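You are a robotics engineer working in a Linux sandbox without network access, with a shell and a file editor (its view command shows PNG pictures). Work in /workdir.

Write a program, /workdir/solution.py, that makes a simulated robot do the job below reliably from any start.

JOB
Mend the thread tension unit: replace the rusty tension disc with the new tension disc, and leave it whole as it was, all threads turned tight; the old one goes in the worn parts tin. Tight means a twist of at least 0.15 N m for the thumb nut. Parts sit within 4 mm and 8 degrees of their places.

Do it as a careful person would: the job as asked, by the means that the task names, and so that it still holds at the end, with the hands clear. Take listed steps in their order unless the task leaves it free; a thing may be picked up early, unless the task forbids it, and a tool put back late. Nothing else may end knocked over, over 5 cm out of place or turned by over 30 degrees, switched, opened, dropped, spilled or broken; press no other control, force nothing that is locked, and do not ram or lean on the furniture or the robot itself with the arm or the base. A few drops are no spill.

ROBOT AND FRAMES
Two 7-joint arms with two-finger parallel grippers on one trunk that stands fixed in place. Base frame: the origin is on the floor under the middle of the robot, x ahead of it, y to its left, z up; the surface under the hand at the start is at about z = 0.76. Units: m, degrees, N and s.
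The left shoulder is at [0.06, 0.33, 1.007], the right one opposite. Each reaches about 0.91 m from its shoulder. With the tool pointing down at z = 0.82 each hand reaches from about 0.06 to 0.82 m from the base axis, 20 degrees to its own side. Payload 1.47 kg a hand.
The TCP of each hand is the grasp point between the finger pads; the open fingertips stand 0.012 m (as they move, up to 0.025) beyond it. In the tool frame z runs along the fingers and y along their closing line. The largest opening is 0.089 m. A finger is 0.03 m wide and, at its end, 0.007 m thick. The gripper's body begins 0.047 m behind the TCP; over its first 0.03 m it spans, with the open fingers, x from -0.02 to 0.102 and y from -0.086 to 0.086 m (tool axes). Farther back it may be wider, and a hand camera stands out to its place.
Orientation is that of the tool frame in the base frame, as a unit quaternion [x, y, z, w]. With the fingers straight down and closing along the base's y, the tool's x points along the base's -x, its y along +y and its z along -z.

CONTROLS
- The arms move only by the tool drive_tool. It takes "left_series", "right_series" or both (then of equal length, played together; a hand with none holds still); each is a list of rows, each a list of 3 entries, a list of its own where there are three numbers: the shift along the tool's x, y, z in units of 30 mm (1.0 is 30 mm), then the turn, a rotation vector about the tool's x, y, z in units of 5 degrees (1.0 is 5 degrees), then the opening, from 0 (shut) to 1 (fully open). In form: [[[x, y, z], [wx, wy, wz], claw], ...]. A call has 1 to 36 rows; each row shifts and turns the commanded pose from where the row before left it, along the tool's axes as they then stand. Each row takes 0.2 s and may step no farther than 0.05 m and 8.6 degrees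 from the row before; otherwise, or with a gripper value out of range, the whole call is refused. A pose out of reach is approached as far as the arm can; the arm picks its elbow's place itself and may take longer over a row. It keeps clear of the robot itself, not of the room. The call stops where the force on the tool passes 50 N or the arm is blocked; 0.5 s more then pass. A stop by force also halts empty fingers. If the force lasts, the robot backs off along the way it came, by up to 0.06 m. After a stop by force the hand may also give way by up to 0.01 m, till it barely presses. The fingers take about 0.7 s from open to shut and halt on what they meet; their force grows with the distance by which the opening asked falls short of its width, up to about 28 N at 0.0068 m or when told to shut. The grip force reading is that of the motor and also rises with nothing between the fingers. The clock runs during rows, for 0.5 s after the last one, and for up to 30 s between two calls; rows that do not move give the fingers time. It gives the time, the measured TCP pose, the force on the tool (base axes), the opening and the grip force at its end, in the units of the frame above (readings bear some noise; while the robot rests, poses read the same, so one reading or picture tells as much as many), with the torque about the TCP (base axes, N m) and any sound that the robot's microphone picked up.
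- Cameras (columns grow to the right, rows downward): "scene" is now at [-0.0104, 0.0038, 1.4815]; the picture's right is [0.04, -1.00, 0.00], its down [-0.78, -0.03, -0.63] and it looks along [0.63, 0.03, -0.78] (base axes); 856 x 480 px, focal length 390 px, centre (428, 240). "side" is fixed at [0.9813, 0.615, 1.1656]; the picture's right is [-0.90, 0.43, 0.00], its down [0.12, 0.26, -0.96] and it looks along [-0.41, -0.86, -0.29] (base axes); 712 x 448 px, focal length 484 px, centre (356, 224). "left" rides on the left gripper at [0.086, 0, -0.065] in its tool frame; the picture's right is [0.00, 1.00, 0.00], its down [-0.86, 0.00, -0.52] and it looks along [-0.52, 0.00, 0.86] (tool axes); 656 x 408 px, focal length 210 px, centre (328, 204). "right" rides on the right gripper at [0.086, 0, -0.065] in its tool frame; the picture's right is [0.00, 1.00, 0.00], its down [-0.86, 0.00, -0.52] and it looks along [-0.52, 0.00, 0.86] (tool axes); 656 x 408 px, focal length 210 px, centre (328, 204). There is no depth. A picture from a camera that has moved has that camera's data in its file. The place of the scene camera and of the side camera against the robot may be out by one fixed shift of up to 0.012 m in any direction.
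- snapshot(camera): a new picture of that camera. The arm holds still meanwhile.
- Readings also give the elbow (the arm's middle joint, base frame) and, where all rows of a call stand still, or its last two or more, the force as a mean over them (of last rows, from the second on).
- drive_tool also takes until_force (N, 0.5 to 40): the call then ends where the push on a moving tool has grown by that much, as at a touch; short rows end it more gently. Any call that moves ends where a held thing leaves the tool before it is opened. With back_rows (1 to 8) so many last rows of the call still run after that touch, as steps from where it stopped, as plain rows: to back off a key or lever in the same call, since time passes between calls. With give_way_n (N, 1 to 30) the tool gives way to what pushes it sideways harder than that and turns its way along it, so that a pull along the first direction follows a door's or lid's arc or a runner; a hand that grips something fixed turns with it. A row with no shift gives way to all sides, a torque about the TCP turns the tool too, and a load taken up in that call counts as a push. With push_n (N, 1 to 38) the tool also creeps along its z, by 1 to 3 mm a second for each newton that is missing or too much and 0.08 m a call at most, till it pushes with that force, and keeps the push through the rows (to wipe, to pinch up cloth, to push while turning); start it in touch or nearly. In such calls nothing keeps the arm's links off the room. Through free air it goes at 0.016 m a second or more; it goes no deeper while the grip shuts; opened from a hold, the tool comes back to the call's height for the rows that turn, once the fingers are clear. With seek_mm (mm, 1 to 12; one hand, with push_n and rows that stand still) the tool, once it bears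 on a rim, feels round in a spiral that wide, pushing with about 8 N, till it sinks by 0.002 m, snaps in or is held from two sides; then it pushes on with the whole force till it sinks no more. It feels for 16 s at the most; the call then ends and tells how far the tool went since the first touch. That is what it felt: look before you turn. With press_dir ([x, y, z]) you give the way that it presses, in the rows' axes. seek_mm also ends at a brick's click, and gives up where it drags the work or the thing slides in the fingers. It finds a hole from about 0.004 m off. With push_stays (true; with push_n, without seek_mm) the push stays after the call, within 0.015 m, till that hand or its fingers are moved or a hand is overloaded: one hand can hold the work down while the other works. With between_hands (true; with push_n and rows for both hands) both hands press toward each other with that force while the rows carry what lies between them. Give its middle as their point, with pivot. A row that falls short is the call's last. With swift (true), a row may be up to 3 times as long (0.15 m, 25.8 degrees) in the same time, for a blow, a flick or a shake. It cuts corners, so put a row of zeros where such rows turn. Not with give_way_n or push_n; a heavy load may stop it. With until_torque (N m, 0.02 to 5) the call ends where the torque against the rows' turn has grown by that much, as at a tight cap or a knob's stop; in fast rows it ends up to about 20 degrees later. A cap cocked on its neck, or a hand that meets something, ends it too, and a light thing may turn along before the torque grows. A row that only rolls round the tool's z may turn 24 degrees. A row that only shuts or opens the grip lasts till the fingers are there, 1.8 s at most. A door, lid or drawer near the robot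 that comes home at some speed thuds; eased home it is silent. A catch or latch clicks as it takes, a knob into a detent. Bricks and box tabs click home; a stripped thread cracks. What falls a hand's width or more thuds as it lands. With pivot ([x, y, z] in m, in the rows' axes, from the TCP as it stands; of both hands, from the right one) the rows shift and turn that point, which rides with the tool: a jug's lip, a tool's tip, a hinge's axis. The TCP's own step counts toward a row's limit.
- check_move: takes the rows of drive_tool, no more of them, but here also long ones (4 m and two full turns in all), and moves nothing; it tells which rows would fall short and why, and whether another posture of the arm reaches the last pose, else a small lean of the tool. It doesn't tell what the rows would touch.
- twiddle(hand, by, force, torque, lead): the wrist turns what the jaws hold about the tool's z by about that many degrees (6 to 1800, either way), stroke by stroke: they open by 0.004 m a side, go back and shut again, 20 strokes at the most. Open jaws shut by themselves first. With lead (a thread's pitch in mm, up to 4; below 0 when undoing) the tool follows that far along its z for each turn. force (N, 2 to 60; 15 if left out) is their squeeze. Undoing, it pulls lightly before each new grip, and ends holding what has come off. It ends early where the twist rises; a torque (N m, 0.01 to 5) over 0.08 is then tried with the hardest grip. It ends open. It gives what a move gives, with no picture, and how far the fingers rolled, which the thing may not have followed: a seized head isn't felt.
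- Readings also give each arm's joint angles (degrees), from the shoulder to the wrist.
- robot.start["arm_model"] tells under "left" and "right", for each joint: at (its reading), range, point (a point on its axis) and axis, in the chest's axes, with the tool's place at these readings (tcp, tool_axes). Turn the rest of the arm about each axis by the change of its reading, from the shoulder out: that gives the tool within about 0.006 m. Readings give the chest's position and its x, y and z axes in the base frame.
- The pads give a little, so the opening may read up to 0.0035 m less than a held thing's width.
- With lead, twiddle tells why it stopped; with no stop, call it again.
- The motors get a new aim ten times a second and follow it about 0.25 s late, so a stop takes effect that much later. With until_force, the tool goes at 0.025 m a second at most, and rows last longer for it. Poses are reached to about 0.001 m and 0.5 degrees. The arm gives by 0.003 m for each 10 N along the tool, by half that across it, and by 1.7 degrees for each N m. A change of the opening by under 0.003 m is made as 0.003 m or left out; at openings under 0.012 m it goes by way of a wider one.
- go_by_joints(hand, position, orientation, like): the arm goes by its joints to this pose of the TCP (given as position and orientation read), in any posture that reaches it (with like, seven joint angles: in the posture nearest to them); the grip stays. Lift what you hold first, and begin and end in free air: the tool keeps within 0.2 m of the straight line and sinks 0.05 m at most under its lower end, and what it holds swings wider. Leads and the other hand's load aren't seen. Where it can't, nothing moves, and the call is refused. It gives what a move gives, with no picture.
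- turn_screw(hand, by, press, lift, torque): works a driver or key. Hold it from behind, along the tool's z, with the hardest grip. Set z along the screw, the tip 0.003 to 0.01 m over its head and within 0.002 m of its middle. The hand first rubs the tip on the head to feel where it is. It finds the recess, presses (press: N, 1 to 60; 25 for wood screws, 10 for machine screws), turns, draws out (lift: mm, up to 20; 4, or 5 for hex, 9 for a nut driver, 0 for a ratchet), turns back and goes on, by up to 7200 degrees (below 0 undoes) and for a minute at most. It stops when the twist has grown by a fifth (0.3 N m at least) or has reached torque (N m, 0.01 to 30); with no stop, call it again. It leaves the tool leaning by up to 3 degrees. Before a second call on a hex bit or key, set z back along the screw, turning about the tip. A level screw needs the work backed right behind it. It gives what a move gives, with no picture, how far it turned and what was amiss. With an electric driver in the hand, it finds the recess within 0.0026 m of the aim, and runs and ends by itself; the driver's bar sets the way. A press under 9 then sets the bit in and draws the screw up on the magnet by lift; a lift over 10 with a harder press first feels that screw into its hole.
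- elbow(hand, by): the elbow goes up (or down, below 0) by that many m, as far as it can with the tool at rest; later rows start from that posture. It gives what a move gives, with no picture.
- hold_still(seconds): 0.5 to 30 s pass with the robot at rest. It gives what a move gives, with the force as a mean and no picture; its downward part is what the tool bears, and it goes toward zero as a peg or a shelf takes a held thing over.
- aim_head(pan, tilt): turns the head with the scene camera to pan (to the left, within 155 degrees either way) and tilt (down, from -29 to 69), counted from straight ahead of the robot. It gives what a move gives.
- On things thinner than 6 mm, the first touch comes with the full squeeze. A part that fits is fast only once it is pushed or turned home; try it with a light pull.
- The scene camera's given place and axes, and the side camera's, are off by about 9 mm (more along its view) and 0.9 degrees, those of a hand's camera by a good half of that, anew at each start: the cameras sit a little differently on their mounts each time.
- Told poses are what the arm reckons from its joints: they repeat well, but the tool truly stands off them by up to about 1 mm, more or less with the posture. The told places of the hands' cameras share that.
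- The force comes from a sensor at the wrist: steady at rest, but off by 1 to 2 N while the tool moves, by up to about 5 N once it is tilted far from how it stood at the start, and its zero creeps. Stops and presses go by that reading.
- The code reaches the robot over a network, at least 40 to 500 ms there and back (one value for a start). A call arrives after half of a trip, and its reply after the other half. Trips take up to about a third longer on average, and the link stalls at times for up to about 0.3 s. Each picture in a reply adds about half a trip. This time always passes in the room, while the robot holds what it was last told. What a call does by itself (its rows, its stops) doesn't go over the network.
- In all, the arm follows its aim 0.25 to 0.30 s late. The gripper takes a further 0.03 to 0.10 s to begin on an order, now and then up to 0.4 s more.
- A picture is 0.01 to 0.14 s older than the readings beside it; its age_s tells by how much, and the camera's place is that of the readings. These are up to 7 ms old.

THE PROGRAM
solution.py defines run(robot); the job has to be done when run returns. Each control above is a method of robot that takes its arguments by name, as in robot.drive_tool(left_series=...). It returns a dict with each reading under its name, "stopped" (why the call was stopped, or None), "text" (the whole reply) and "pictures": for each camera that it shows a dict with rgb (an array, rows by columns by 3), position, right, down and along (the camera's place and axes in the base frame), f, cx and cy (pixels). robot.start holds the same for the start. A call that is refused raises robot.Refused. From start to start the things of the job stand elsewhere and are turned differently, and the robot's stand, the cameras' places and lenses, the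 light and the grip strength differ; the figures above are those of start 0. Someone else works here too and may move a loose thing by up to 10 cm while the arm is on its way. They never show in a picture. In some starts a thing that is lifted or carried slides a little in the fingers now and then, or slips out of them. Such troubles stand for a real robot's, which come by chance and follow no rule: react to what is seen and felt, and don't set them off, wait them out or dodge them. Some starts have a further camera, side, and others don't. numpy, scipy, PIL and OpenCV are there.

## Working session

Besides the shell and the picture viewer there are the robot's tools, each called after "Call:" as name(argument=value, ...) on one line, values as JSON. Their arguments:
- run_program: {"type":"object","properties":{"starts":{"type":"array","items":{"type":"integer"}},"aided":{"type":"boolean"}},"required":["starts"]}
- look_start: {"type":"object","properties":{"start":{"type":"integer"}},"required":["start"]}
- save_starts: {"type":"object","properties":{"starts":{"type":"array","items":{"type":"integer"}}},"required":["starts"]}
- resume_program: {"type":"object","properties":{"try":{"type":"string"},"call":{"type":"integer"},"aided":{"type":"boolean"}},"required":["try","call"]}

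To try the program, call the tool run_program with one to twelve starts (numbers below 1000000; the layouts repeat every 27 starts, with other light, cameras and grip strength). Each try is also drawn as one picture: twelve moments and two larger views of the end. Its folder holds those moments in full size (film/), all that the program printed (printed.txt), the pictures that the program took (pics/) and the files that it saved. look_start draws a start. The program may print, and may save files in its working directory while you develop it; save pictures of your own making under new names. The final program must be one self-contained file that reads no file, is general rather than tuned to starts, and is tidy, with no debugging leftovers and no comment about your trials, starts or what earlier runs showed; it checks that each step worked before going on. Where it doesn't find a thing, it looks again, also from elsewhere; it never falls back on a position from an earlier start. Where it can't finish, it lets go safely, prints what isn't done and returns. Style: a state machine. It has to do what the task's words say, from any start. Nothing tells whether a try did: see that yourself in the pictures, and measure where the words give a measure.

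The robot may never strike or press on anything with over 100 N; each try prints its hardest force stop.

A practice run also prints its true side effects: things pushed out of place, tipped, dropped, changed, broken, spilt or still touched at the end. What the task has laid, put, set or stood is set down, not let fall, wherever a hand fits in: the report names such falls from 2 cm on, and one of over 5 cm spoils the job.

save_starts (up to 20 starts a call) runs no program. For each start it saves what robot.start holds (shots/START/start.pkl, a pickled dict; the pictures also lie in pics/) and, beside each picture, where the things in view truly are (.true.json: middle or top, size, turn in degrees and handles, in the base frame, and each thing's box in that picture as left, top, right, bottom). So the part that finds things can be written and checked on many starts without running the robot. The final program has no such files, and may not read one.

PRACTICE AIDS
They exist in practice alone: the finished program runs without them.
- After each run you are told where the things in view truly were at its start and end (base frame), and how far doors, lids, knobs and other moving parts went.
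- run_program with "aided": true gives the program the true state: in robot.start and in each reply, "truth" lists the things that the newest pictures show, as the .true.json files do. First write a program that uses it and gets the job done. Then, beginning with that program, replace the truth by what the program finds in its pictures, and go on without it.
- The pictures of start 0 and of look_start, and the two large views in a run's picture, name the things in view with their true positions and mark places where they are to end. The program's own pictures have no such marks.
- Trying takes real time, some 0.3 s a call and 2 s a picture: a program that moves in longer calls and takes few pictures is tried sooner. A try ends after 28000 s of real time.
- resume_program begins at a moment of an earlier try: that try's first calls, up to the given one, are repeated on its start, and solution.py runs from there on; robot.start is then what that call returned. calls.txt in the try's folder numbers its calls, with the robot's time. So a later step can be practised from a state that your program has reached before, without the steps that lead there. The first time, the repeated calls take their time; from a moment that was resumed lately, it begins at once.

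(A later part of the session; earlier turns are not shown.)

View /workdir/pics/a.png

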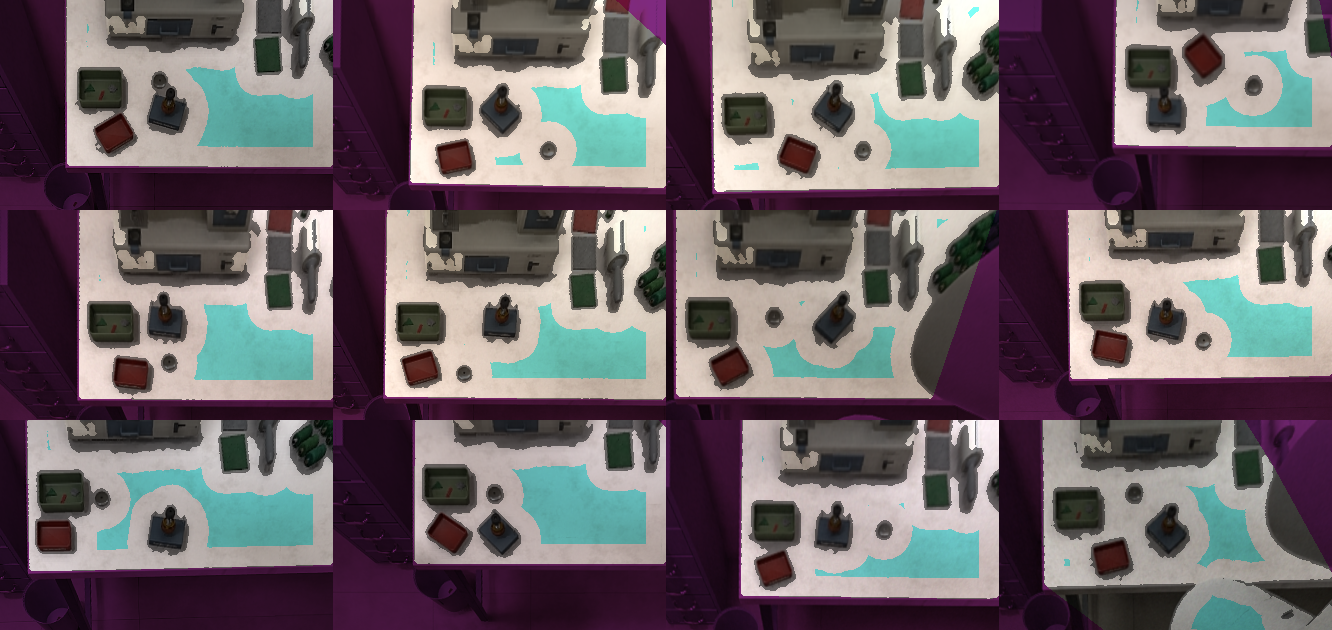

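```bash
cd /workdir; ls; ls src; wc -l src/*; cat src/head.py; cat src/arm.py
```

```text
colstat.py
crop.py
ds.py
lib0.py
mounts.pkl
pics
runs
shots
slides.py
solution.py
src
start0
summ.py
t1.py
t_cal.py
t_cal2.py
t_dim.py
t_err.py
t_find.py
t_joint.py
t_map.py
t_scene.py
t_tin.py
vz.py
aided.py
aided_build.py
arm.py
dev.py
head.py
vision.py
  153 src/aided.py
  358 src/aided_build.py
  179 src/arm.py
   47 src/dev.py
   66 src/head.py
  310 src/vision.py
 1113 total
"""Mends the thread tension unit: swaps the rusty disc for the new one and screws the unit tight.

The head camera gives a rough map of the table. The working hand's camera, calibrated on the unit
itself, measures each thing just before it is handled. Every step is checked by sight or by touch.
"""
from dataclasses import dataclass
from enum import Enum, auto

import cv2
import numpy as np
from scipy import ndimage
from scipy.optimize import least_squares
from scipy.spatial.transform import Rotation

UP = np.array([0.0, 0.0, 1.0])


@dataclass(frozen=True)
class Part:
    """A round part. rim is the span of its widest section above its underside, seat the height of
    its underside in the unit, clearance that of the fingertips above its underside in a grip."""
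    name: str
    colour: str
    diameter: float
    height: float
    rim: tuple
    seat: float
    clearance: float


@dataclass(frozen=True)
class Box:
    """A rectangular thing; rim is the span of its side walls above the table."""
    name: str
    colour: str
    length: float
    width: float
    rim: tuple


OLD = Part('rusty disc', 'rust', 0.0393, 0.008, (0.001, 0.0085), 0.031, 0.0015)
NEW = Part('new disc', 'steel', 0.0393, 0.008, (0.001, 0.0085), 0.031, 0.002)
CUP = Part('pressure disc', 'brass', 0.0305, 0.008, (0.003, 0.0097), 0.039, 0.0025)
SPRING = Part('spring', 'coil', 0.0133, 0.021, (0.001, 0.022), 0.042, 0.008)
NUT = Part('thumb nut', 'black', 0.0245, 0.015, (0.0057, 0.0153), 0.063, 0.0025)
BLOCK = Box('tension block', 'blue', 0.095, 0.071, (0.004, 0.0196))
TIN = Box('worn parts tin', 'red', 0.094, 0.073, (0.007, 0.0215))
MENDED = [NEW, CUP, SPRING, NUT]

TABLE = 0.76
TIN_FLOOR = 0.004
STUD_TOP = 0.072
THREAD_PITCH = 0.001
THREAD_LENGTH = 0.006
TWIST = 0.3
CARRY = 0.113

OPEN = 0.0887
COMPLIANCE = np.array([0.00015, 0.00015, 0.0003])

# Hue as the log ratios red/green and green/blue against the table: their middles and spreads.
HUES = {'blue': (-0.14, -0.11, 0.06, 0.06), 'red': (0.72, 0.06, 0.2, 0.12),
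        'rust': (0.49, 0.38, 0.13, 0.13), 'brass': (0.19, 0.88, 0.17, 0.48),
        'steel': (0.01, 0.04, 0.08, 0.1), 'coil': (0.01, 0.03, 0.1, 0.12),
        'black': (0.01, 0.02, 0.1, 0.12), 'table': (0.0, 0.0, 0.08, 0.08)}



# ---------------------------------------------------------------- arm

def tool_rotation(yaw, pitch=0.0):
    """Fingers down; at yaw 0 the camera is on the robot's side; pitch leans them away from it."""
    return (Rotation.from_euler('z', yaw, degrees=True) * Rotation.from_quat([0, 1, 0, 0])
            * Rotation.from_euler('y', -pitch, degrees=True))


def tip_length(width):
    """How far the fingertips stand beyond the TCP at this opening."""
    return np.sqrt(0.055 ** 2 - ((width - 0.018) / 2) ** 2) - 0.0297


def wrap(angle):
    return (angle + 180.0) % 360.0 - 180.0


class Arm:
    """Moves one hand to absolute poses by keeping track of its commanded pose."""

    def __init__(self, robot, side):
        self.robot, self.side = robot, side
        self.sign = 1 if side == 'left' else -1
        start = robot.start
        self.shoulder = np.add(start['chest position'], start['arm_model'][side]['point'][0])
        self.reply = start
        self.opening = OPEN
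        self.pos, self.rot = self.measured()
        self.yaw = 0.0
        self.camera = self.rot.inv().apply(start['pictures'][side]['position'] - self.pos)

    def reading(self, name):
        return self.reply[f'{self.side}_{name}']

    def measured(self):
        return np.array(self.reading('position')), Rotation.from_quat(self.reading('orientation'))

    @property
    def width(self):
        return self.reading('gripper_width')

    @property
    def force(self):
        return np.array(self.reading('ft_force'))

    @property
    def wrist(self):
        return self.reading('joint angles')[6]

    @property
    def pitch(self):
        return -np.degrees(np.arcsin(self.rot.apply([1, 0, 0])[2]))

    def fingertips(self):
        """The two inner corners of each fingertip."""
        pos, rot = self.measured()
        return np.array([[pos + rot.apply([x, side * self.width / 2, tip_length(self.width)])
                          for x in (-0.009, 0.009)] for side in (1, -1)])

    def bearing(self, point):
        return np.degrees(np.arctan2(point[1] - self.shoulder[1], point[0] - self.shoulder[0]))

    def wrist_at(self, point, yaw):
        """The last joint's angle to be expected at this place and yaw."""
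        return self.wrist + self.sign * (yaw - self.yaw - self.bearing(point) + self.bearing(self.pos))

    def reach_margin(self, point, yaw=0.0, pitch=0.0):
        axis = tool_rotation(yaw, pitch).apply([0, 0, 1])
        span = np.asarray(point) - 0.247 * axis - self.shoulder
        along = span @ axis
        return 0.649 - np.hypot(along, np.linalg.norm(span - along * axis) - 0.076)

    def row(self, shift=(0, 0, 0), turn=(0, 0, 0)):
        return [[float(s) / 0.03 for s in shift], [float(t) / 5 for t in turn],
                float(np.clip(self.opening / OPEN, 0, 1))]

    def roll_rows(self, angle, step=23.9):
        """Rows that turn the hand about its own axis, anticlockwise as seen from behind it."""
        count = int(np.ceil(abs(angle) / step))
        return [self.row(turn=(0, 0, -angle / max(count, 1)))] * count

    def drive(self, rows, **options):
        """Plays rows; returns why they were stopped, or None."""
        for first in range(0, len(rows), 36):
            batch = rows[first:first + 36]
            self._take(self.robot.drive_tool(**{self.side + '_series': batch}, **options), batch, options)
            if self.reply['stopped']:
                return self.reply['stopped']
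        return None

    def twist(self, angle, torque):
        """Turns what is between the fingers clockwise with the hardest grip; tells whether the
        torque was reached, and how far the fingers rolled."""
        reply = self.robot.twiddle(hand=self.side, by=angle, force=60, torque=torque, lead=1000 * THREAD_PITCH)
        self._take(reply, [], {})
        self.pos, self.rot = self.measured()
        self.opening = self.width
        return 'torque asked' in (reply['stopped'] or ''), abs(reply['fingers rolled'])

    def _take(self, reply, rows, options):
        wrist, bearing = self.wrist, self.bearing(self.pos)
        self.reply = reply
        self._follow(rows, options)
        rough = self.yaw + self.sign * (self.wrist - wrist) + self.bearing(self.pos) - bearing
        closing = self.rot.apply([0, 1, 0])
        self.yaw = rough + wrap(np.degrees(np.arctan2(-closing[0], closing[1])) - rough)

    def _follow(self, rows, options):
        origin = self.pos
        for shift, turn, _ in rows:
            self.pos = self.pos + self.rot.apply(np.multiply(shift, 0.03))
            self.rot = self.rot * Rotation.from_rotvec(np.multiply(turn, 5.0), degrees=True)
        pos, rot = self.measured()
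        stopped = self.reply['stopped'] or ''
        line = self.pos - origin
        if "row's line" in stopped and np.linalg.norm(line) > 1e-4:
            self.pos = origin + line * ((pos - origin) @ line) / (line @ line)
        elif 'measured one' in stopped or 'push_n' in options:
            self.pos = pos - COMPLIANCE * self.force * (not stopped)
        free = np.linalg.norm(self.force) < 1.5
        if np.linalg.norm(pos - self.pos) > (0.002 if free else 0.008):
            self.pos = pos
        elif free:
            self.pos = self.pos + 0.15 * (pos - self.pos)
        error = (self.rot.inv() * rot).as_rotvec()
        gain = 1.0 if np.linalg.norm(error) > np.radians(1.5) or 'measured one' in stopped else 0.15 * free
        self.rot = self.rot * Rotation.from_rotvec(gain * error)

    def move(self, target, yaw=None, pitch=None, step=0.04, **options):
        """Goes straight to a pose; a long turn is partly made on the spot first."""
        target = np.asarray(target, float)
        yaw = self.yaw if yaw is None else yaw
        pitch = self.pitch if pitch is None else pitch
        count = int(max(1, np.ceil(np.linalg.norm(target - self.pos) / step),
                        np.ceil(abs(pitch - self.pitch) / 5)))
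        rows, rot, yaw0, pitch0 = [], self.rot, self.yaw, self.pitch
        spare = abs(yaw - yaw0) - (7.5 if abs(pitch - pitch0) < 2 else 6.0) * count
        if spare > 0 and abs(pitch0) < 2:
            spare *= np.sign(yaw - yaw0)
            rows = self.roll_rows(spare)
            rot, yaw0 = rot * Rotation.from_euler('z', -spare, degrees=True), yaw0 + spare
        elif spare > 0:
            count = int(np.ceil(abs(yaw - yaw0) / 6))
        for share in np.arange(1, count + 1) / count:
            goal = tool_rotation(yaw0 + share * (yaw - yaw0), pitch0 + share * (pitch - pitch0))
            rows.append(self.row(rot.inv().apply((target - self.pos) / count),
                                 (rot.inv() * goal).as_rotvec(degrees=True)))
            rot = goal
        return self.drive(rows, **options)

    def lift(self, height, step=0.02, **options):
        """Goes straight up or down to this height of the TCP."""
        count = int(max(1, np.ceil(abs(height - self.pos[2]) / step)))
        shift = self.rot.inv().apply([0, 0, (height - self.pos[2]) / count])
        return self.drive([self.row(shift)] * count, **options)

    def feel_to(self, target, force=2.5):
        """Creeps toward the target till something bears the hand; gives the way that is left."""
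        left = np.linalg.norm(target - self.pos)
        while left > 0.0015:
            count = int(np.ceil(left / 0.004))
            step = self.row(self.rot.inv().apply((target - self.pos) / count))
            stopped = self.drive([step] * count, until_force=force)
            before, left = left, np.linalg.norm(target - self.pos)
            if not stopped or 'force' not in stopped or before - left < 0.0015 or left < 0.008:
                break
        return left

    def feel_down(self, height, force=2.5):
        return self.feel_to(np.append(self.pos[:2], height), force)

    def set_opening(self, opening):
        self.opening = opening
        self.drive([self.row()])

    def rest(self, seconds):
        self.reply = self.robot.hold_still(seconds=seconds)
```

```bash
cd /workdir; cat src/vision.py
```

```text
# ---------------------------------------------------------------- vision

SECTORS = np.array([np.cos(np.arange(6) * np.pi / 3), np.sin(np.arange(6) * np.pi / 3)])


def unit(vectors):
    return vectors / np.maximum(np.linalg.norm(vectors, axis=-1, keepdims=True), 1e-12)


def spacing(first, second):
    """The distance between points as seen from above."""
    return np.linalg.norm(np.asarray(first)[..., :2] - np.asarray(second)[..., :2], axis=-1)


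def ramp(value, low, high):
    return np.clip((value - low) / (high - low), 0, 1)


class View:
    """A picture prepared for measuring; mount is the camera's shift and turn off its told place."""

    def __init__(self, picture, mount=np.zeros(6), fingertips=None):
        self.picture = picture
        self.remount(mount)
        rgb = cv2.GaussianBlur(picture['rgb'].astype(np.float32), (0, 0), 0.7) + 6
        rows, columns = rgb.shape[:2]
        middle = rgb[rows // 4:-rows // 3, columns // 3:-columns // 3].reshape(-1, 3)
        brightness = middle.sum(axis=1)
        rgb /= np.median(middle[brightness >= np.median(brightness)], axis=0)
        channels = cv2.transform(np.sqrt(rgb), np.array([[1, 1, 1], [5, -5, 0], [0, 5, -5]]) / 3)
        self.slope = [cv2.Sobel(channels, -1, *order, scale=0.25) for order in ((1, 0), (0, 1))]
        self.tone = np.log(rgb)
        self.shade = self.tone.mean(axis=2)
        smooth = cv2.GaussianBlur(self.shade, (0, 0), 0.7)
        self.relief = np.hypot(*np.gradient(smooth))
        self.calm = ramp(self.relief, 0.04, 0.02).astype(np.float32)
        self.clear = np.pad(np.ones((rows - 4, columns - 4), np.float32), 2)
        if fingertips is not None:
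            for corners in self.project(fingertips):
                top = max(int(corners[:, 1].min()) - 4, 0)
                if corners[:, 0].mean() < self.project(fingertips)[..., 0].mean():
                    self.clear[top:, :max(int(corners[:, 0].max()) + 4, 0)] = 0
                else:
                    self.clear[top:, max(int(corners[:, 0].min()) - 3, 0):] = 0
        self._colours = {}

    def remount(self, mount):
        told = np.array([self.picture[axis] for axis in ('right', 'down', 'along')])
        self.eye = self.picture['position'] + mount[:3] @ told
        self.axes = Rotation.from_rotvec(mount[3:]).apply(np.eye(3)) @ told

    def project(self, points):
        local = (points - self.eye) @ self.axes.T
        centre = np.array([self.picture['cx'], self.picture['cy']]) - 0.5
        return centre + self.picture['f'] * local[..., :2] / np.maximum(local[..., 2:], 1e-3)

    @staticmethod
    def sample(image, pixels):
        flat = np.resize(pixels.astype(np.float32), (pixels.size // 2000 + 1, 1000, 2))
        values = cv2.remap(image, flat, None, cv2.INTER_LINEAR).reshape(-1, *image.shape[2:])
        return values[:pixels.size // 2].reshape(pixels.shape[:-1] + image.shape[2:])

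    def colour(self, name):
        """How much each pixel looks like this material, from 0 to 1."""
        if name not in self._colours:
            red, green, red_spread, green_spread = HUES[name]
            hue = -np.diff(self.tone, axis=2)
            match = np.exp(-0.25 * (((hue[..., 0] - red) / red_spread) ** 2
                                    + ((hue[..., 1] - green) / green_spread) ** 2) ** 2)
            if name == 'steel':
                match *= np.maximum(ramp(cv2.GaussianBlur(self.relief, (0, 0), 1.5), 0.012, 0.025),
                                    ramp(np.abs(self.shade), 0.25, 0.45))
            elif name == 'coil':
                grain = np.abs(cv2.Laplacian(cv2.GaussianBlur(self.shade, (0, 0), 0.7), -1))
                match *= ramp(cv2.GaussianBlur(grain, (0, 0), 1.5), 0.012, 0.025)
            elif name == 'table':
                match *= self.calm * ramp(self.shade, -0.7, -0.5)
            elif name in ('black', 'blue'):
                match *= ramp(self.shade, -0.3, -0.5)
            self._colours[name] = (match * self.clear).astype(np.float32)
        return self._colours[name]

    def trace(self, points, tangents):
        """Pixels and normals of a line in space."""
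        pixels = self.project(points)
        along = unit(self.project(points + 1e-4 * tangents) - pixels)
        return pixels, along[..., ::-1] * [1, -1]

    def contrast(self, pixels, directions):
        across, down = (self.sample(slope, pixels) for slope in self.slope)
        step = across * directions[..., :1] + down * directions[..., 1:]
        return np.linalg.norm(step, axis=-1)

    def share(self, values, pixels):
        """The mean of the values at those pixels that the fingers leave in sight."""
        seen = self.sample(self.clear, pixels)
        return (values * seen).sum(axis=-1) / np.maximum(seen.sum(axis=-1), 0.45 * seen.shape[-1])

    def support(self, points, tangents, inside):
        """How much of an outline round this inner point lies on sharp edges, and the pixels outside it."""
        pixels, normals = self.trace(points, tangents)
        normals *= np.sign(np.sum((pixels - self.project(inside)[..., None, :]) * normals, -1, keepdims=True))
        across = self.contrast(pixels, normals)
        rivals = np.maximum(self.contrast(pixels, normals[..., ::-1] * [1, -1]),
                            self.contrast(pixels + 3 * normals, normals))
        edge = ramp(across - rivals, 0.004, 0.022)[..., None]
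        facing = np.maximum(normals @ SECTORS, 0) ** 4 * self.sample(self.clear, pixels)[..., None]
        sectors = ((edge * facing).sum(axis=-2) + 0.3) / (facing.sum(axis=-2) + 0.6)
        return np.exp(np.log(sectors).mean(axis=-1)), pixels + 6 * normals

    def edges(self, points, tangents, reach):
        """The strongest edge within so many pixels of each outline point, with its weight."""
        pixels, normals = self.trace(points, tangents)
        steps = np.linspace(-reach, reach, 25)
        probes = pixels[:, None] + steps[:, None] * normals[:, None]
        profile = self.contrast(probes, normals[:, None])
        best = np.argmax(profile * np.exp(-0.5 * (steps / reach) ** 2), axis=1)
        index = np.arange(len(pixels))
        near = np.exp(-0.5 * (steps - steps[best, None]) ** 2)
        peak = near * np.maximum(profile - 0.7 * profile[index, best, None], 0) + 1e-9 * near
        offset = peak @ steps / peak.sum(axis=1)
        weight = ramp(profile[index, best], 0.006, 0.03) * (np.abs(best - 12) < 12)
        weight *= self.sample(self.clear, probes).min(axis=1)
        return pixels + offset[:, None] * normals, normals, weight


def part_outline(part, centres, axis, eye):
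    """Points and tangents on the silhouette of a round part, as seen from the eye."""
    centres = np.asarray(centres)[..., None, :]
    rise = (eye - centres) @ axis
    toward = unit(eye - centres - rise[..., None] * axis)
    aside = np.cross(axis, toward)
    angle = np.linspace(0, 2 * np.pi, 36, endpoint=False) + np.pi / 36
    sides = int((part.rim[1] - part.rim[0]) / 0.0025)
    level = np.concatenate([-np.sign(np.cos(angle)), np.tile(np.linspace(-1, 1, sides + 2)[1:-1], 2)])
    angle = np.concatenate([angle, np.repeat([np.pi / 2, -np.pi / 2], sides)])[:, None]
    height = (sum(part.rim) - part.height + np.sign(rise) * level * (part.rim[1] - part.rim[0])) / 2
    points = (centres + part.diameter / 2 * (np.cos(angle) * toward + np.sin(angle) * aside)
              + height[..., None] * axis)
    tangents = np.cos(angle) * aside - np.sin(angle) * toward
    tangents[..., 36:, :] = axis
    return points, tangents


def box_outline(box, pose, eye):
    """Points and tangents on the silhouette of a box at (x, y, z of its foot, yaw in radians)."""
    first = np.array([np.cos(pose[3]), np.sin(pose[3]), 0])
    second = np.cross(UP, first)
    share = np.linspace(-0.4, 0.4, 14)[:, None]
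    points, tangents = [], []
    for out, depth, along, span in ((first, box.length, second, box.width),
                                    (second, box.width, first, box.length)):
        for side in (out, -out):
            middle = pose[:3] + depth / 2 * side
            points.append(middle + share * span * along + box.rim[int((eye - middle) @ side < 0)] * UP)
            tangents.append(np.tile(along, (len(share), 1)))
    return np.concatenate(points), np.concatenate(tangents)


def fit_outlines(outlines, start, spread, reaches=(4, 2.5, 1.5, 1.5)):
    """Adjusts values, known to about spread, till outlines(values) lie on the pictures' edges.

    outlines gives a list of (view, points, tangents).
    """
    start, spread = np.asarray(start, float), np.asarray(spread, float)
    change = np.zeros(len(start))
    for reach in reaches:
        found = [view.edges(points, tangents, reach)
                 for view, points, tangents in outlines(start + change * spread)]

        def errors(trial):
            misses = [weight * np.sum((view.project(points) - pixels) * normals, axis=1)
                      for (view, points, _), (pixels, normals, weight)
                      in zip(outlines(start + trial * spread), found)]
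            return np.concatenate(misses + [0.5 * trial])

        change = least_squares(errors, change, loss='soft_l1', f_scale=0.15 * reach, max_nfev=8).x
    return start + change * spread


def part_score(view, part, centres, axis=UP):
    """How well the picture shows the part at each of these places, from 0 to 1."""
    points, tangents = part_outline(part, centres, axis, view.eye)
    support, outer = view.support(points, tangents, centres)
    spokes = points[..., ::2, :] - np.asarray(centres)[..., None, :]
    inner = view.project(np.concatenate([points[..., ::2, :] - share * spokes for share in (0.25, 0.6)], -2))
    colour = view.share(view.sample(view.colour(part.colour), inner), inner)
    calm = view.share(view.sample(view.calm, outer), outer)
    lighter = np.percentile(view.sample(view.shade, inner), 70, -1) - np.median(view.sample(view.shade, outer), -1)
    dark = ramp(lighter, -0.3, -0.6)
    tone = {'black': dark, 'steel': 1 - dark, 'coil': 1 - dark}.get(part.colour, 1)
    return np.sqrt(support * colour) * (0.4 + 0.6 * calm) * (0.5 + 0.5 * tone)


def part_candidates(view, part, around, radius, axis=UP):
    """Places of the part's middle on the level of around, best first, with their scores."""
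    step = max(0.0012, np.linalg.norm(around - view.eye) / view.picture['f'])
    grid = level_grid(around, radius, step).reshape(-1, 3)
    size = int(0.7 * part.diameter / step) | 1
    grid = grid[view.sample(cv2.blur(view.colour(part.colour), (size, size)), view.project(grid)) > 0.35]
    scores = np.concatenate([[]] + [part_score(view, part, grid[first:first + 4000], axis)
                                    for first in range(0, len(grid), 4000)])
    found = []
    while len(grid) and len(found) < 4:
        found.append((scores.max(), grid[scores.argmax()]))
        apart = np.linalg.norm(grid - found[-1][1], axis=1) > part.diameter / 2
        grid, scores = grid[apart], scores[apart]
    return found


def level_grid(around, radius, step):
    ticks = np.arange(-int(radius / step), int(radius / step) + 1) * step
    return around + np.stack(np.meshgrid(ticks, ticks, [0.0], indexing='ij'), -1)[:, :, 0]


def box_score(view, box, pose):
    points, tangents = box_outline(box, pose, view.eye)
    centre = pose[:3] + box.rim[1] * UP
    inner = view.project(centre + 0.75 * (points - centre) * [1, 1, 0])
    colour = view.share(view.sample(view.colour(box.colour), inner), inner)
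    return np.sqrt(view.support(points, tangents, centre)[0] * colour)


def fit_box(view, box, pose, reaches=(4, 2.5, 1.5)):
    return fit_outlines(lambda trial: [(view, *box_outline(box, trial, view.eye))],
                        pose, [0.005, 0.005, 1e-6, 0.1], reaches)


def find_box(view, box, around, radius):
    """The best pose of a box standing on the level of around, and its score."""
    step = 0.003
    grid = level_grid(around, radius + 0.05, step)
    colour = view.sample(view.colour(box.colour), view.project(grid + box.rim[1] * UP))
    patch = level_grid(0, 0.075, step)
    matches = []
    for yaw in np.radians(np.arange(0, 180, 10)):
        local = np.abs(patch @ Rotation.from_rotvec(yaw * UP).as_matrix())
        outside = np.maximum(local[..., 0] - box.length / 2, local[..., 1] - box.width / 2)
        inner, band = outside < 0, (outside > 0.004) & (outside < 0.016)
        matches.append(cv2.filter2D(colour, -1, inner / inner.sum() - band / band.sum()))
    match = np.max(matches, axis=0) * (np.linalg.norm(grid - around, axis=-1) < radius)
    best = (None, 0.0)
    for _ in range(3):
        peak = np.unravel_index(match.argmax(), match.shape)
        if match[peak] < 0.25:
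            break
        yaw = np.radians(10 * np.argmax([each[peak] for each in matches]))
        pixels = 0.008 * view.picture['f'] / np.linalg.norm(grid[peak] - view.eye)
        pose = fit_box(view, box, np.append(grid[peak], yaw), np.geomspace(max(pixels, 2), 1.5, 4))
        best = max(best, (pose, box_score(view, box, pose)), key=lambda each: each[1])
        match[np.linalg.norm(grid - grid[peak], axis=-1) < 0.06] = 0
    return best


def fit_part(view, part, centre):
    """The place of an upright part close to centre, on the same level, and its score."""
    centre = fit_outlines(lambda trial: [(view, *part_outline(part, trial, UP, view.eye))],
                          centre, [0.003, 0.003, 1e-6], (3, 2, 1.5))
    return centre, part_score(view, part, centre)


def calibrate(views, poses, level):
    """The block's pose and the camera's mount, from views of the whole unit from all round."""
    told = np.array([[view.picture[axis] for axis in ('right', 'down', 'along')] for view in views])
    across = np.cross(UP, told[:, 0])
    system = np.concatenate([np.column_stack([np.eye(2), -right[:2], -ahead[:2]])
                             for right, ahead in zip(told[:, 0], across)])
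    x, y, right, ahead = np.linalg.lstsq(system, np.ravel([pose[:2] for pose in poses]), rcond=None)[0]
    shift = told[0] @ (right * told[0, 0] + ahead * across[0])

    def outlines(values):
        lines = []
        for view in views:
            view.remount(values[4:])
            nut = values[:3] + (NUT.seat + NUT.height / 2) * UP
            lines += [(view, *box_outline(BLOCK, values[:4], view.eye)),
                      (view, *part_outline(NUT, nut, UP, view.eye))]
        return lines

    values = fit_outlines(outlines, [x, y, level, poses[0][3], *shift, 0, 0, 0],
                          [0.005, 0.005, 1e-6, 0.1, 0.005, 0.005, 0.008, 0.01, 0.01, 0.01],
                          (10, 7, 5, 3, 2, 1.5, 1.5))
    outlines(values)
    return values[:4], values[4:]


class TableMap:
    """How far each point of the table is from any thing or edge, as the head camera sees it."""

    STEP = 0.003

    def __init__(self, view, around):
        self.grid = level_grid(around, 0.5, self.STEP)
        pixels = view.project(self.grid)
        plain = ndimage.binary_opening(view.sample(view.colour('table'), pixels) > 0.5, iterations=2)
        labels = ndimage.label(plain)[0]
        close = np.linalg.norm(self.grid - around, axis=-1) < 0.1
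        free = labels == np.bincount(labels[close & plain], minlength=1).argmax()
        self.room = ndimage.distance_transform_edt(np.pad(free & plain, 1))[1:-1, 1:-1] * self.STEP
        top = np.zeros(free.shape, np.uint8)
        cv2.fillConvexPoly(top, cv2.convexHull(cv2.findNonZero(free.astype(np.uint8))), 1)
        self.margin = ndimage.distance_transform_edt(np.pad(top, 1))[1:-1, 1:-1] * self.STEP

    def at(self, layer, points):
        cells = (np.asarray(points)[..., :2] - self.grid[0, 0, :2]) / self.STEP
        return View.sample(layer.astype(np.float32), cells[..., ::-1])

    def block_off(self, point, radius):
        self.room = np.minimum(self.room, np.maximum(spacing(self.grid, point) - radius, 0))
```

```bash
cd /workdir; cat src/aided.py; cat src/dev.py
```

```text
class Lost(Exception): pass
PARTS={'nut':(0.026,0.015,0.063,0.0025),'spr':(0.014,0.021,0.042,0.008),'cup':(0.032,0.008,0.039,0.0025),'old':(0.04,0.008,0.031,0.0015),'new':(0.04,0.008,0.031,0.002)}
def ortho(c,z,x0,x1,y0,y1,res):
    X,Y=np.meshgrid(np.arange(x0,x1,res),np.arange(y0,y1,res),indexing='ij')
    P=np.stack([X,Y,np.full_like(X,z)],-1)-c['position']
    d=np.maximum(P@c['along'],1e-3)
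    u=c['cx']+c['f']*(P@c['right'])/d-0.5; v=c['cy']+c['f']*(P@c['down'])/d-0.5
    return cv2.remap(c['rgb'],u.astype('f4'),v.astype('f4'),cv2.INTER_LINEAR),X,Y
def free_table(c,b):
    im,X,Y=ortho(c,TABLE,0.25,1.05,-0.65,0.5,0.003)
    L=np.log(cv2.GaussianBlur(im.astype('f4'),(0,0),1.0)+8)
    g=np.sqrt((np.gradient(L,axis=0)**2+np.gradient(L,axis=1)**2).mean(2))
    near=np.hypot(X-b[0],Y-b[1])<0.13
    ref=np.percentile(L[near],65,axis=0); D=L-ref
    ok=(g<0.022)&(D.mean(2)>-0.35)&(np.ptp(D,axis=2)<0.10)
    ok=ndimage.binary_opening(ok,iterations=2)
    lab,n=ndimage.label(ok); k=np.bincount(lab[near&ok]).argmax()
    return ndimage.distance_transform_edt(lab==k)*0.003,X,Y
class Job:
    def __init__(s,robot):
        s.r=robot; s.arms={k:Arm(robot,k) for k in('left','right')}; s.spots={}
    def T(s,k): return np.array(s.r.full[k]['centre'])
    def snap(s): return s.r.snapshot(camera=s.a.side)
    def plan(s,p,z,w,lean=True,prefer=None):
        a=s.a; best=None; b=s.T('blk')
        pts=np.array([[x,sg*y,zz] for sg in(1,-1) for x in(-0.015,0.015) for y,zz in((w/2+0.007,0.024),(w/2+0.015,0.004),(w/2+0.03,-0.02),(w/2+0.042,-0.047))]+[[x,y,-0.047] for x in(0.05,0.075,0.102) for y in(-0.025,0,0.025)])
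        for pitch in ((0,8,-8,16,-16,24,-24,32,-32) if lean else (0,)):
            for yaw in np.arange(-400,400,10.):
                j=a.wrist_at(p,yaw)
                if abs(j)>140: continue
                if min(a.reach_margin([p[0],p[1],zz],yaw,pitch) for zz in(z,0.872))<0.012 and lean: continue
                q=tool_rotation(yaw,pitch).apply(pts)+[p[0],p[1],z]
                cost=abs(pitch)*1.0+abs(yaw-a.yaw)*0.02+20*max(0,(q[-2,0]-p[0])/0.1)
                cost+=3000*np.maximum(0,0.05-np.hypot(*(q[:,:2]-b[:2]).T))[q[:,2]<0.85].sum()*(np.hypot(*(p[:2]-b[:2]))>0.03)
                d=ndimage.map_coordinates(s.room,[(q[:,0]-0.25)/0.003,(q[:,1]+0.65)/0.003],order=1)
                cost+=200*np.maximum(0,0.015-d)[q[:,2]<0.80].sum()+3000*np.maximum(0,0.80-q[-9:,2]).sum()
                if prefer is not None: cost+=15*np.sin(np.radians(yaw-prefer))**2
                if best is None or cost<best[0]: best=(cost,yaw,pitch)
        log('plan',p,best)
        return best[1:]
    def spot(s):
        a=s.a; b=s.T('blk'); X,Y=s.X,s.Y
        cost=np.hypot(X-b[0],Y-b[1])+5*np.maximum(0,0.06-s.room)+5*np.maximum(0,np.hypot(X-a.shoulder[0],Y-a.shoulder[1])-0.66)+5*np.maximum(0,0.10-np.hypot(X-b[0],Y-b[1]))
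        for q in s.spots.values(): cost=cost+5*np.maximum(0,0.075-np.hypot(X-q[0],Y-q[1]))
        i=np.unravel_index(cost.argmin(),cost.shape); return np.array([X[i],Y[i]])
    def held(s,k):
        if abs(s.a.width-PARTS[k][0]+0.001)>0.004: raise Lost(k)
    def over(s,p,yaw=None,pitch=None,z=0.872):
        a=s.a
        if a.pos[2]<z-0.002: a.lift(z)
        return a.move([p[0],p[1],z],yaw,pitch)
    def park(s,k):
        a=s.a; d,h,seat,g=PARTS[k]; s.held(k)
        p=s.spots[k]=s.spot(); z=TABLE+g+tip_length(d)
        yaw,_=s.plan(p,z,d+0.014,lean=False)
        s.over(p,yaw); s.held(k); s.snap(); a.lift(z+0.02); s.held(k); a.feel_down(z-0.006,2); s.held(k)
        a.set_opening(d+0.012); s.snap(); a.lift(0.872); s.snap()
    def take(s,k):
        a=s.a; d,h,seat,g=PARTS[k]; b=s.T('blk'); a.opening=d+0.012
        s.over(b,s.yaw,0); s.snap(); b=s.T('blk'); z=TABLE+seat+g+tip_length(d)
        a.move([b[0],b[1],0.865]); a.feel_down(z); s.snap(); a.set_opening(0.009 if k=='spr' else 0); s.held(k)
        if k=='cup':
            a.lift(z+0.01,step=0.005)
            for i in range(10):
                s.snap()
                if s.T('old')[2]<0.797: break
                log('clings',a.rest(1.0))
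        a.lift(0.872,step=0.01); s.snap(); s.held(k)
    def pick(s,k):
        a=s.a; d,h,seat,g=PARTS[k]; a.opening=d+0.016; z=TABLE+g+tip_length(d)
        p=s.spots.get(k,s.T(k)[:2])
        for i in range(3):
            yaw,pitch=s.plan(p,z,d+0.016); s.over(p,yaw,pitch); s.snap()
            q=s.T(k)
            if np.hypot(*(q[:2]-p[:2]))<0.01: break
            log('MOVED',k); p=q
        lean=np.radians(pitch); off=(tip_length(d)-0.004)*np.sin(lean)*np.array([np.cos(np.radians(yaw)),np.sin(np.radians(yaw))])
        z=TABLE+g+tip_length(d)*np.cos(lean)+0.008*abs(np.sin(lean))
        a.move([*(q[:2]-off),z+0.035]); s.snap(); a.feel_down(z); s.snap(); a.set_opening(0.009 if k=='spr' else 0); s.held(k)
        a.lift(0.872); s.snap(); s.held(k); s.spots.pop(k,None)
        if pitch:
            p=s.spots[k]=s.spot(); s.over(p); a.lift(z+0.02); a.feel_down(z-0.006,2); a.set_opening(d+0.012); a.lift(0.872); s.pick(k)
    def fit(s,k):
        a=s.a; d,h,seat,g=PARTS[k]; z=TABLE+seat+g+tip_length(d)
        s.over(s.T('blk'),s.yaw if k!='nut' else a.yaw+a.sign*(a.sign*150-a.wrist_at(s.T('blk'),a.yaw)),0,z=0.875); s.snap(); s.held(k)
        for i in range(3):
            e=s.T('blk')-s.T(k)
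            a.move([*(a.pos[:2]+e[:2]),0.868]); a.feel_down(z-0.004,2); s.held(k)
            if a.pos[2]<z+(0.007 if k=='nut' else 0.004): break
            s.snap()
            a.drive([a.row()]*3,push_n=4,seek_mm=4); s.held(k)
            if a.pos[2]<z+(0.007 if k=='nut' else 0.004): break
            a.lift(0.875); s.snap()
        else: raise Lost('fit')
        s.snap()
        if k!='nut':
            a.set_opening(d+0.012); a.lift(0.872); s.snap()
    def wind(s,j,dz=0):
        a=s.a; a.opening=0.037
        a.drive([a.row(),a.row((0,0,-dz))]+a.roll_rows(a.sign*(j-a.wrist)))
    def torque_steps(s,step,n,limit):
        a=s.a
        for i in range(n):
            a.drive(a.roll_rows(step)+[a.row()]); log('   nut yaw',s.r.full['nut']['yaw'],'blk',s.r.full['blk']['yaw'],a.reading('wrist_torque'))
            if abs(a.reading('wrist_torque')[2])>limit: break
    def go(s):
        r=s.r
        for a in s.arms.values(): a.move([0.36,a.sign*0.46,1.08],a.sign*45)
        r.aim_head(pan=0,tilt=50)
        c=r.snapshot(camera='scene')['pictures']['scene']; b=s.T('blk')
        s.room,s.X,s.Y=free_table(c,b)
        def cost(a): return sum(max(0,0.02-a.reach_margin([*s.T(k)[:2],0.87]))*w for k,w in(('blk',10),('new',1),('tin',1)))-0.01*a.reach_margin([*b[:2],0.87])
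        a=s.a=min(s.arms.values(),key=cost); log('arm',a.side)
        back=(a.shoulder-b)[:2]; back/=np.linalg.norm(back)
        s.yaw=a.yaw+a.sign*(-110-a.wrist_at(b,a.yaw))
        a.opening=0.05
        a.move([*(b[:2]+0.06*back),0.98],s.yaw); s.snap()
        s.over(b,s.yaw,z=0.89); s.snap(); b=s.T('blk')
        for j in(-20,60,145):
            a.drive(a.roll_rows(a.sign*(j-a.wrist))); s.snap()
        a.move([*(b[:2]+0.02*back),0.92]); s.snap()
        a.opening=0; s.over(b,z=0.875); a.set_opening(0); a.feel_down(0.85,2); a.lift(0.872); a.set_opening(0.037)
        z=TABLE+0.063+0.0025+tip_length(0.026); a.feel_down(z); s.snap()
        s.wind(-a.sign*160); a.set_opening(0); s.torque_steps(4,6,9)
        a.drive(a.roll_rows(300))
        for i in range(9):
            s.wind(-a.sign*160,0.0009); a.set_opening(0); a.drive(a.roll_rows(320))
            if i>=4:
                z=a.pos[2]; a.lift(z+0.003)
                if a.force[2]>-1.5: break
                a.lift(z)
        a.lift(0.872); s.snap(); s.park('nut')
        for k in('spr','cup'): s.take(k); s.park(k)
        s.take('old'); p=s.T('tin')
        for i in range(3):
            yaw,pitch=s.plan(p,0.79,0.05,prefer=r.full['tin']['yaw']+90); s.over(p,yaw,pitch); s.snap(); s.held('old'); q=s.T('tin')
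            if np.hypot(*(q-p)[:2])<0.01: break
            log('MOVED tin'); p=q
        e=q-s.T('old'); a.move([*(a.pos[:2]+e[:2]),0.825]); s.held('old'); a.feel_down(0.78,2); s.held('old'); a.set_opening(0.047); a.lift(0.872); s.snap()
        for k in('new','cup','spr','nut'): s.pick(k); s.fit(k)
        a.drive(a.roll_rows(-300),push_n=4); s.snap()
        a.lift(a.pos[2]+0.001); a.lift(a.pos[2]+0.003); a.lift(a.pos[2]-0.003)
        for i in range(9):
            s.wind(a.sign*160,-0.0009); a.set_opening(0)
            if a.drive(a.roll_rows(-320,23.9 if i<4 else 10),until_torque=0.1): break
        s.snap(); s.wind(0); a.set_opening(0); s.torque_steps(-4,12,0.3)
        a.set_opening(0.04); a.lift(0.9); s.snap()
def run(robot):
    j=Job(robot)
    try: j.go()
    except Lost as e:
        log('LOST',e); print('LOST',e); j.snap(); j.a.rest(2); j.a.lift(0.9); j.snap(); j.a.move(j.a.pos+[-0.08,0,0.06]); j.snap()


# ---- development wrapper (not part of the final program) ----
import pickle as _pickle
_SHORT={'thumb nut':'nut','tension spring':'spr','brass pressure disc':'cup','rusty tension disc':'old','new tension disc':'new','tension block':'blk','worn parts tin':'tin'}
_LOG=open('log.txt','w')
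def log(*a):
    print(*a,file=_LOG); _LOG.flush()
class _Spy:
    def __init__(s,robot):
        s._r=robot; s.start=robot.start; s.Refused=robot.Refused; s.truth={}; s.full={}; s.shots=[]; s.last=robot.start; s.n=0; s.side='right'
        s._truth(robot.start)
    def _truth(s,r):
        out=[]
        for t in r.get('truth',[]):
            if t['name'] in _SHORT and 'centre' in t:
                k=_SHORT[t['name']]; v=(tuple(t['centre']),t['tilt']); s.full[k]=t
                if s.truth.get(k)!=v: out.append('%s%s y%d t%d'%(k,[int(round(x*1000)) for x in t['centre']],t['yaw'],t['tilt']))
                s.truth[k]=v
        return ' '.join(out)
    def __getattr__(s,name):
        f=getattr(s._r,name)
        def g(**kw):
            import sys
            fr=sys._getframe(1); chain=[]
            while fr and len(chain)<5 and fr.f_code.co_name not in('run','_run'): chain.append(fr.f_code.co_name); fr=fr.f_back
            s.n+=1
            r=f(**kw); tr=s._truth(r); tag='<'.join(chain)
            if name=='snapshot':
                p=r['pictures'][kw['camera']]
                s.shots.append(dict(tag=tag,n=s.n,camera=kw['camera'],cam={k:v for k,v in p.items() if k!='rgb'},truth=dict(s.full),seen=[_SHORT.get(t['name']) for t in r.get('truth',[])],last={k:v for k,v in s.last.items() if k not in('pictures','truth','text')}))
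                _pickle.dump(s.shots,open('shots.pkl','wb'))
                log('#%d snap %d'%(s.n,len(s.shots)-1),kw['camera'],tag,tr)
            elif 'time_s' in r:
                s.last=r
                k='left' if 'left_series' in kw and 'right_series' not in kw else 'right' if 'right_series' in kw else kw.get('hand',s.side); s.side=k
                extra=[x.replace('stopped in row','STOP').replace('the force on the tool changed by as much as was asked','force').split('; the commanded')[0][:170] for x in r['text'].split('\n') if not x.startswith(('time_s','left_','right_','chest','head','left joints','right joints'))]
                R=Rotation.from_quat(r[k+'_orientation']); z=R.apply([0,0,1]); x=R.apply([-1,0,0])
                log('#%d %.0fs'%(s.n,r['time_s']),tag,k[0],[round(v*1000,1) for v in r[k+'_position']],'ln%.1f,%.1f yw%.0f j%.0f'%(np.degrees(z[0]),np.degrees(z[1]),np.degrees(np.arctan2(x[1],x[0])),r[k+'_joint angles'][6]),'F%s'%r[k+'_ft_force'],'Tz%.2f'%r[k+'_wrist_torque'][2],'w%.1f/%.0f'%(r[k+'_gripper_width']*1000,r[k+'_gripper_force']),' '.join(extra),tr)
            return r
        return g
_run=run
def run(robot):
    import traceback
    try: _run(_Spy(robot))
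    except Exception:
        log(traceback.format_exc()); raise
```

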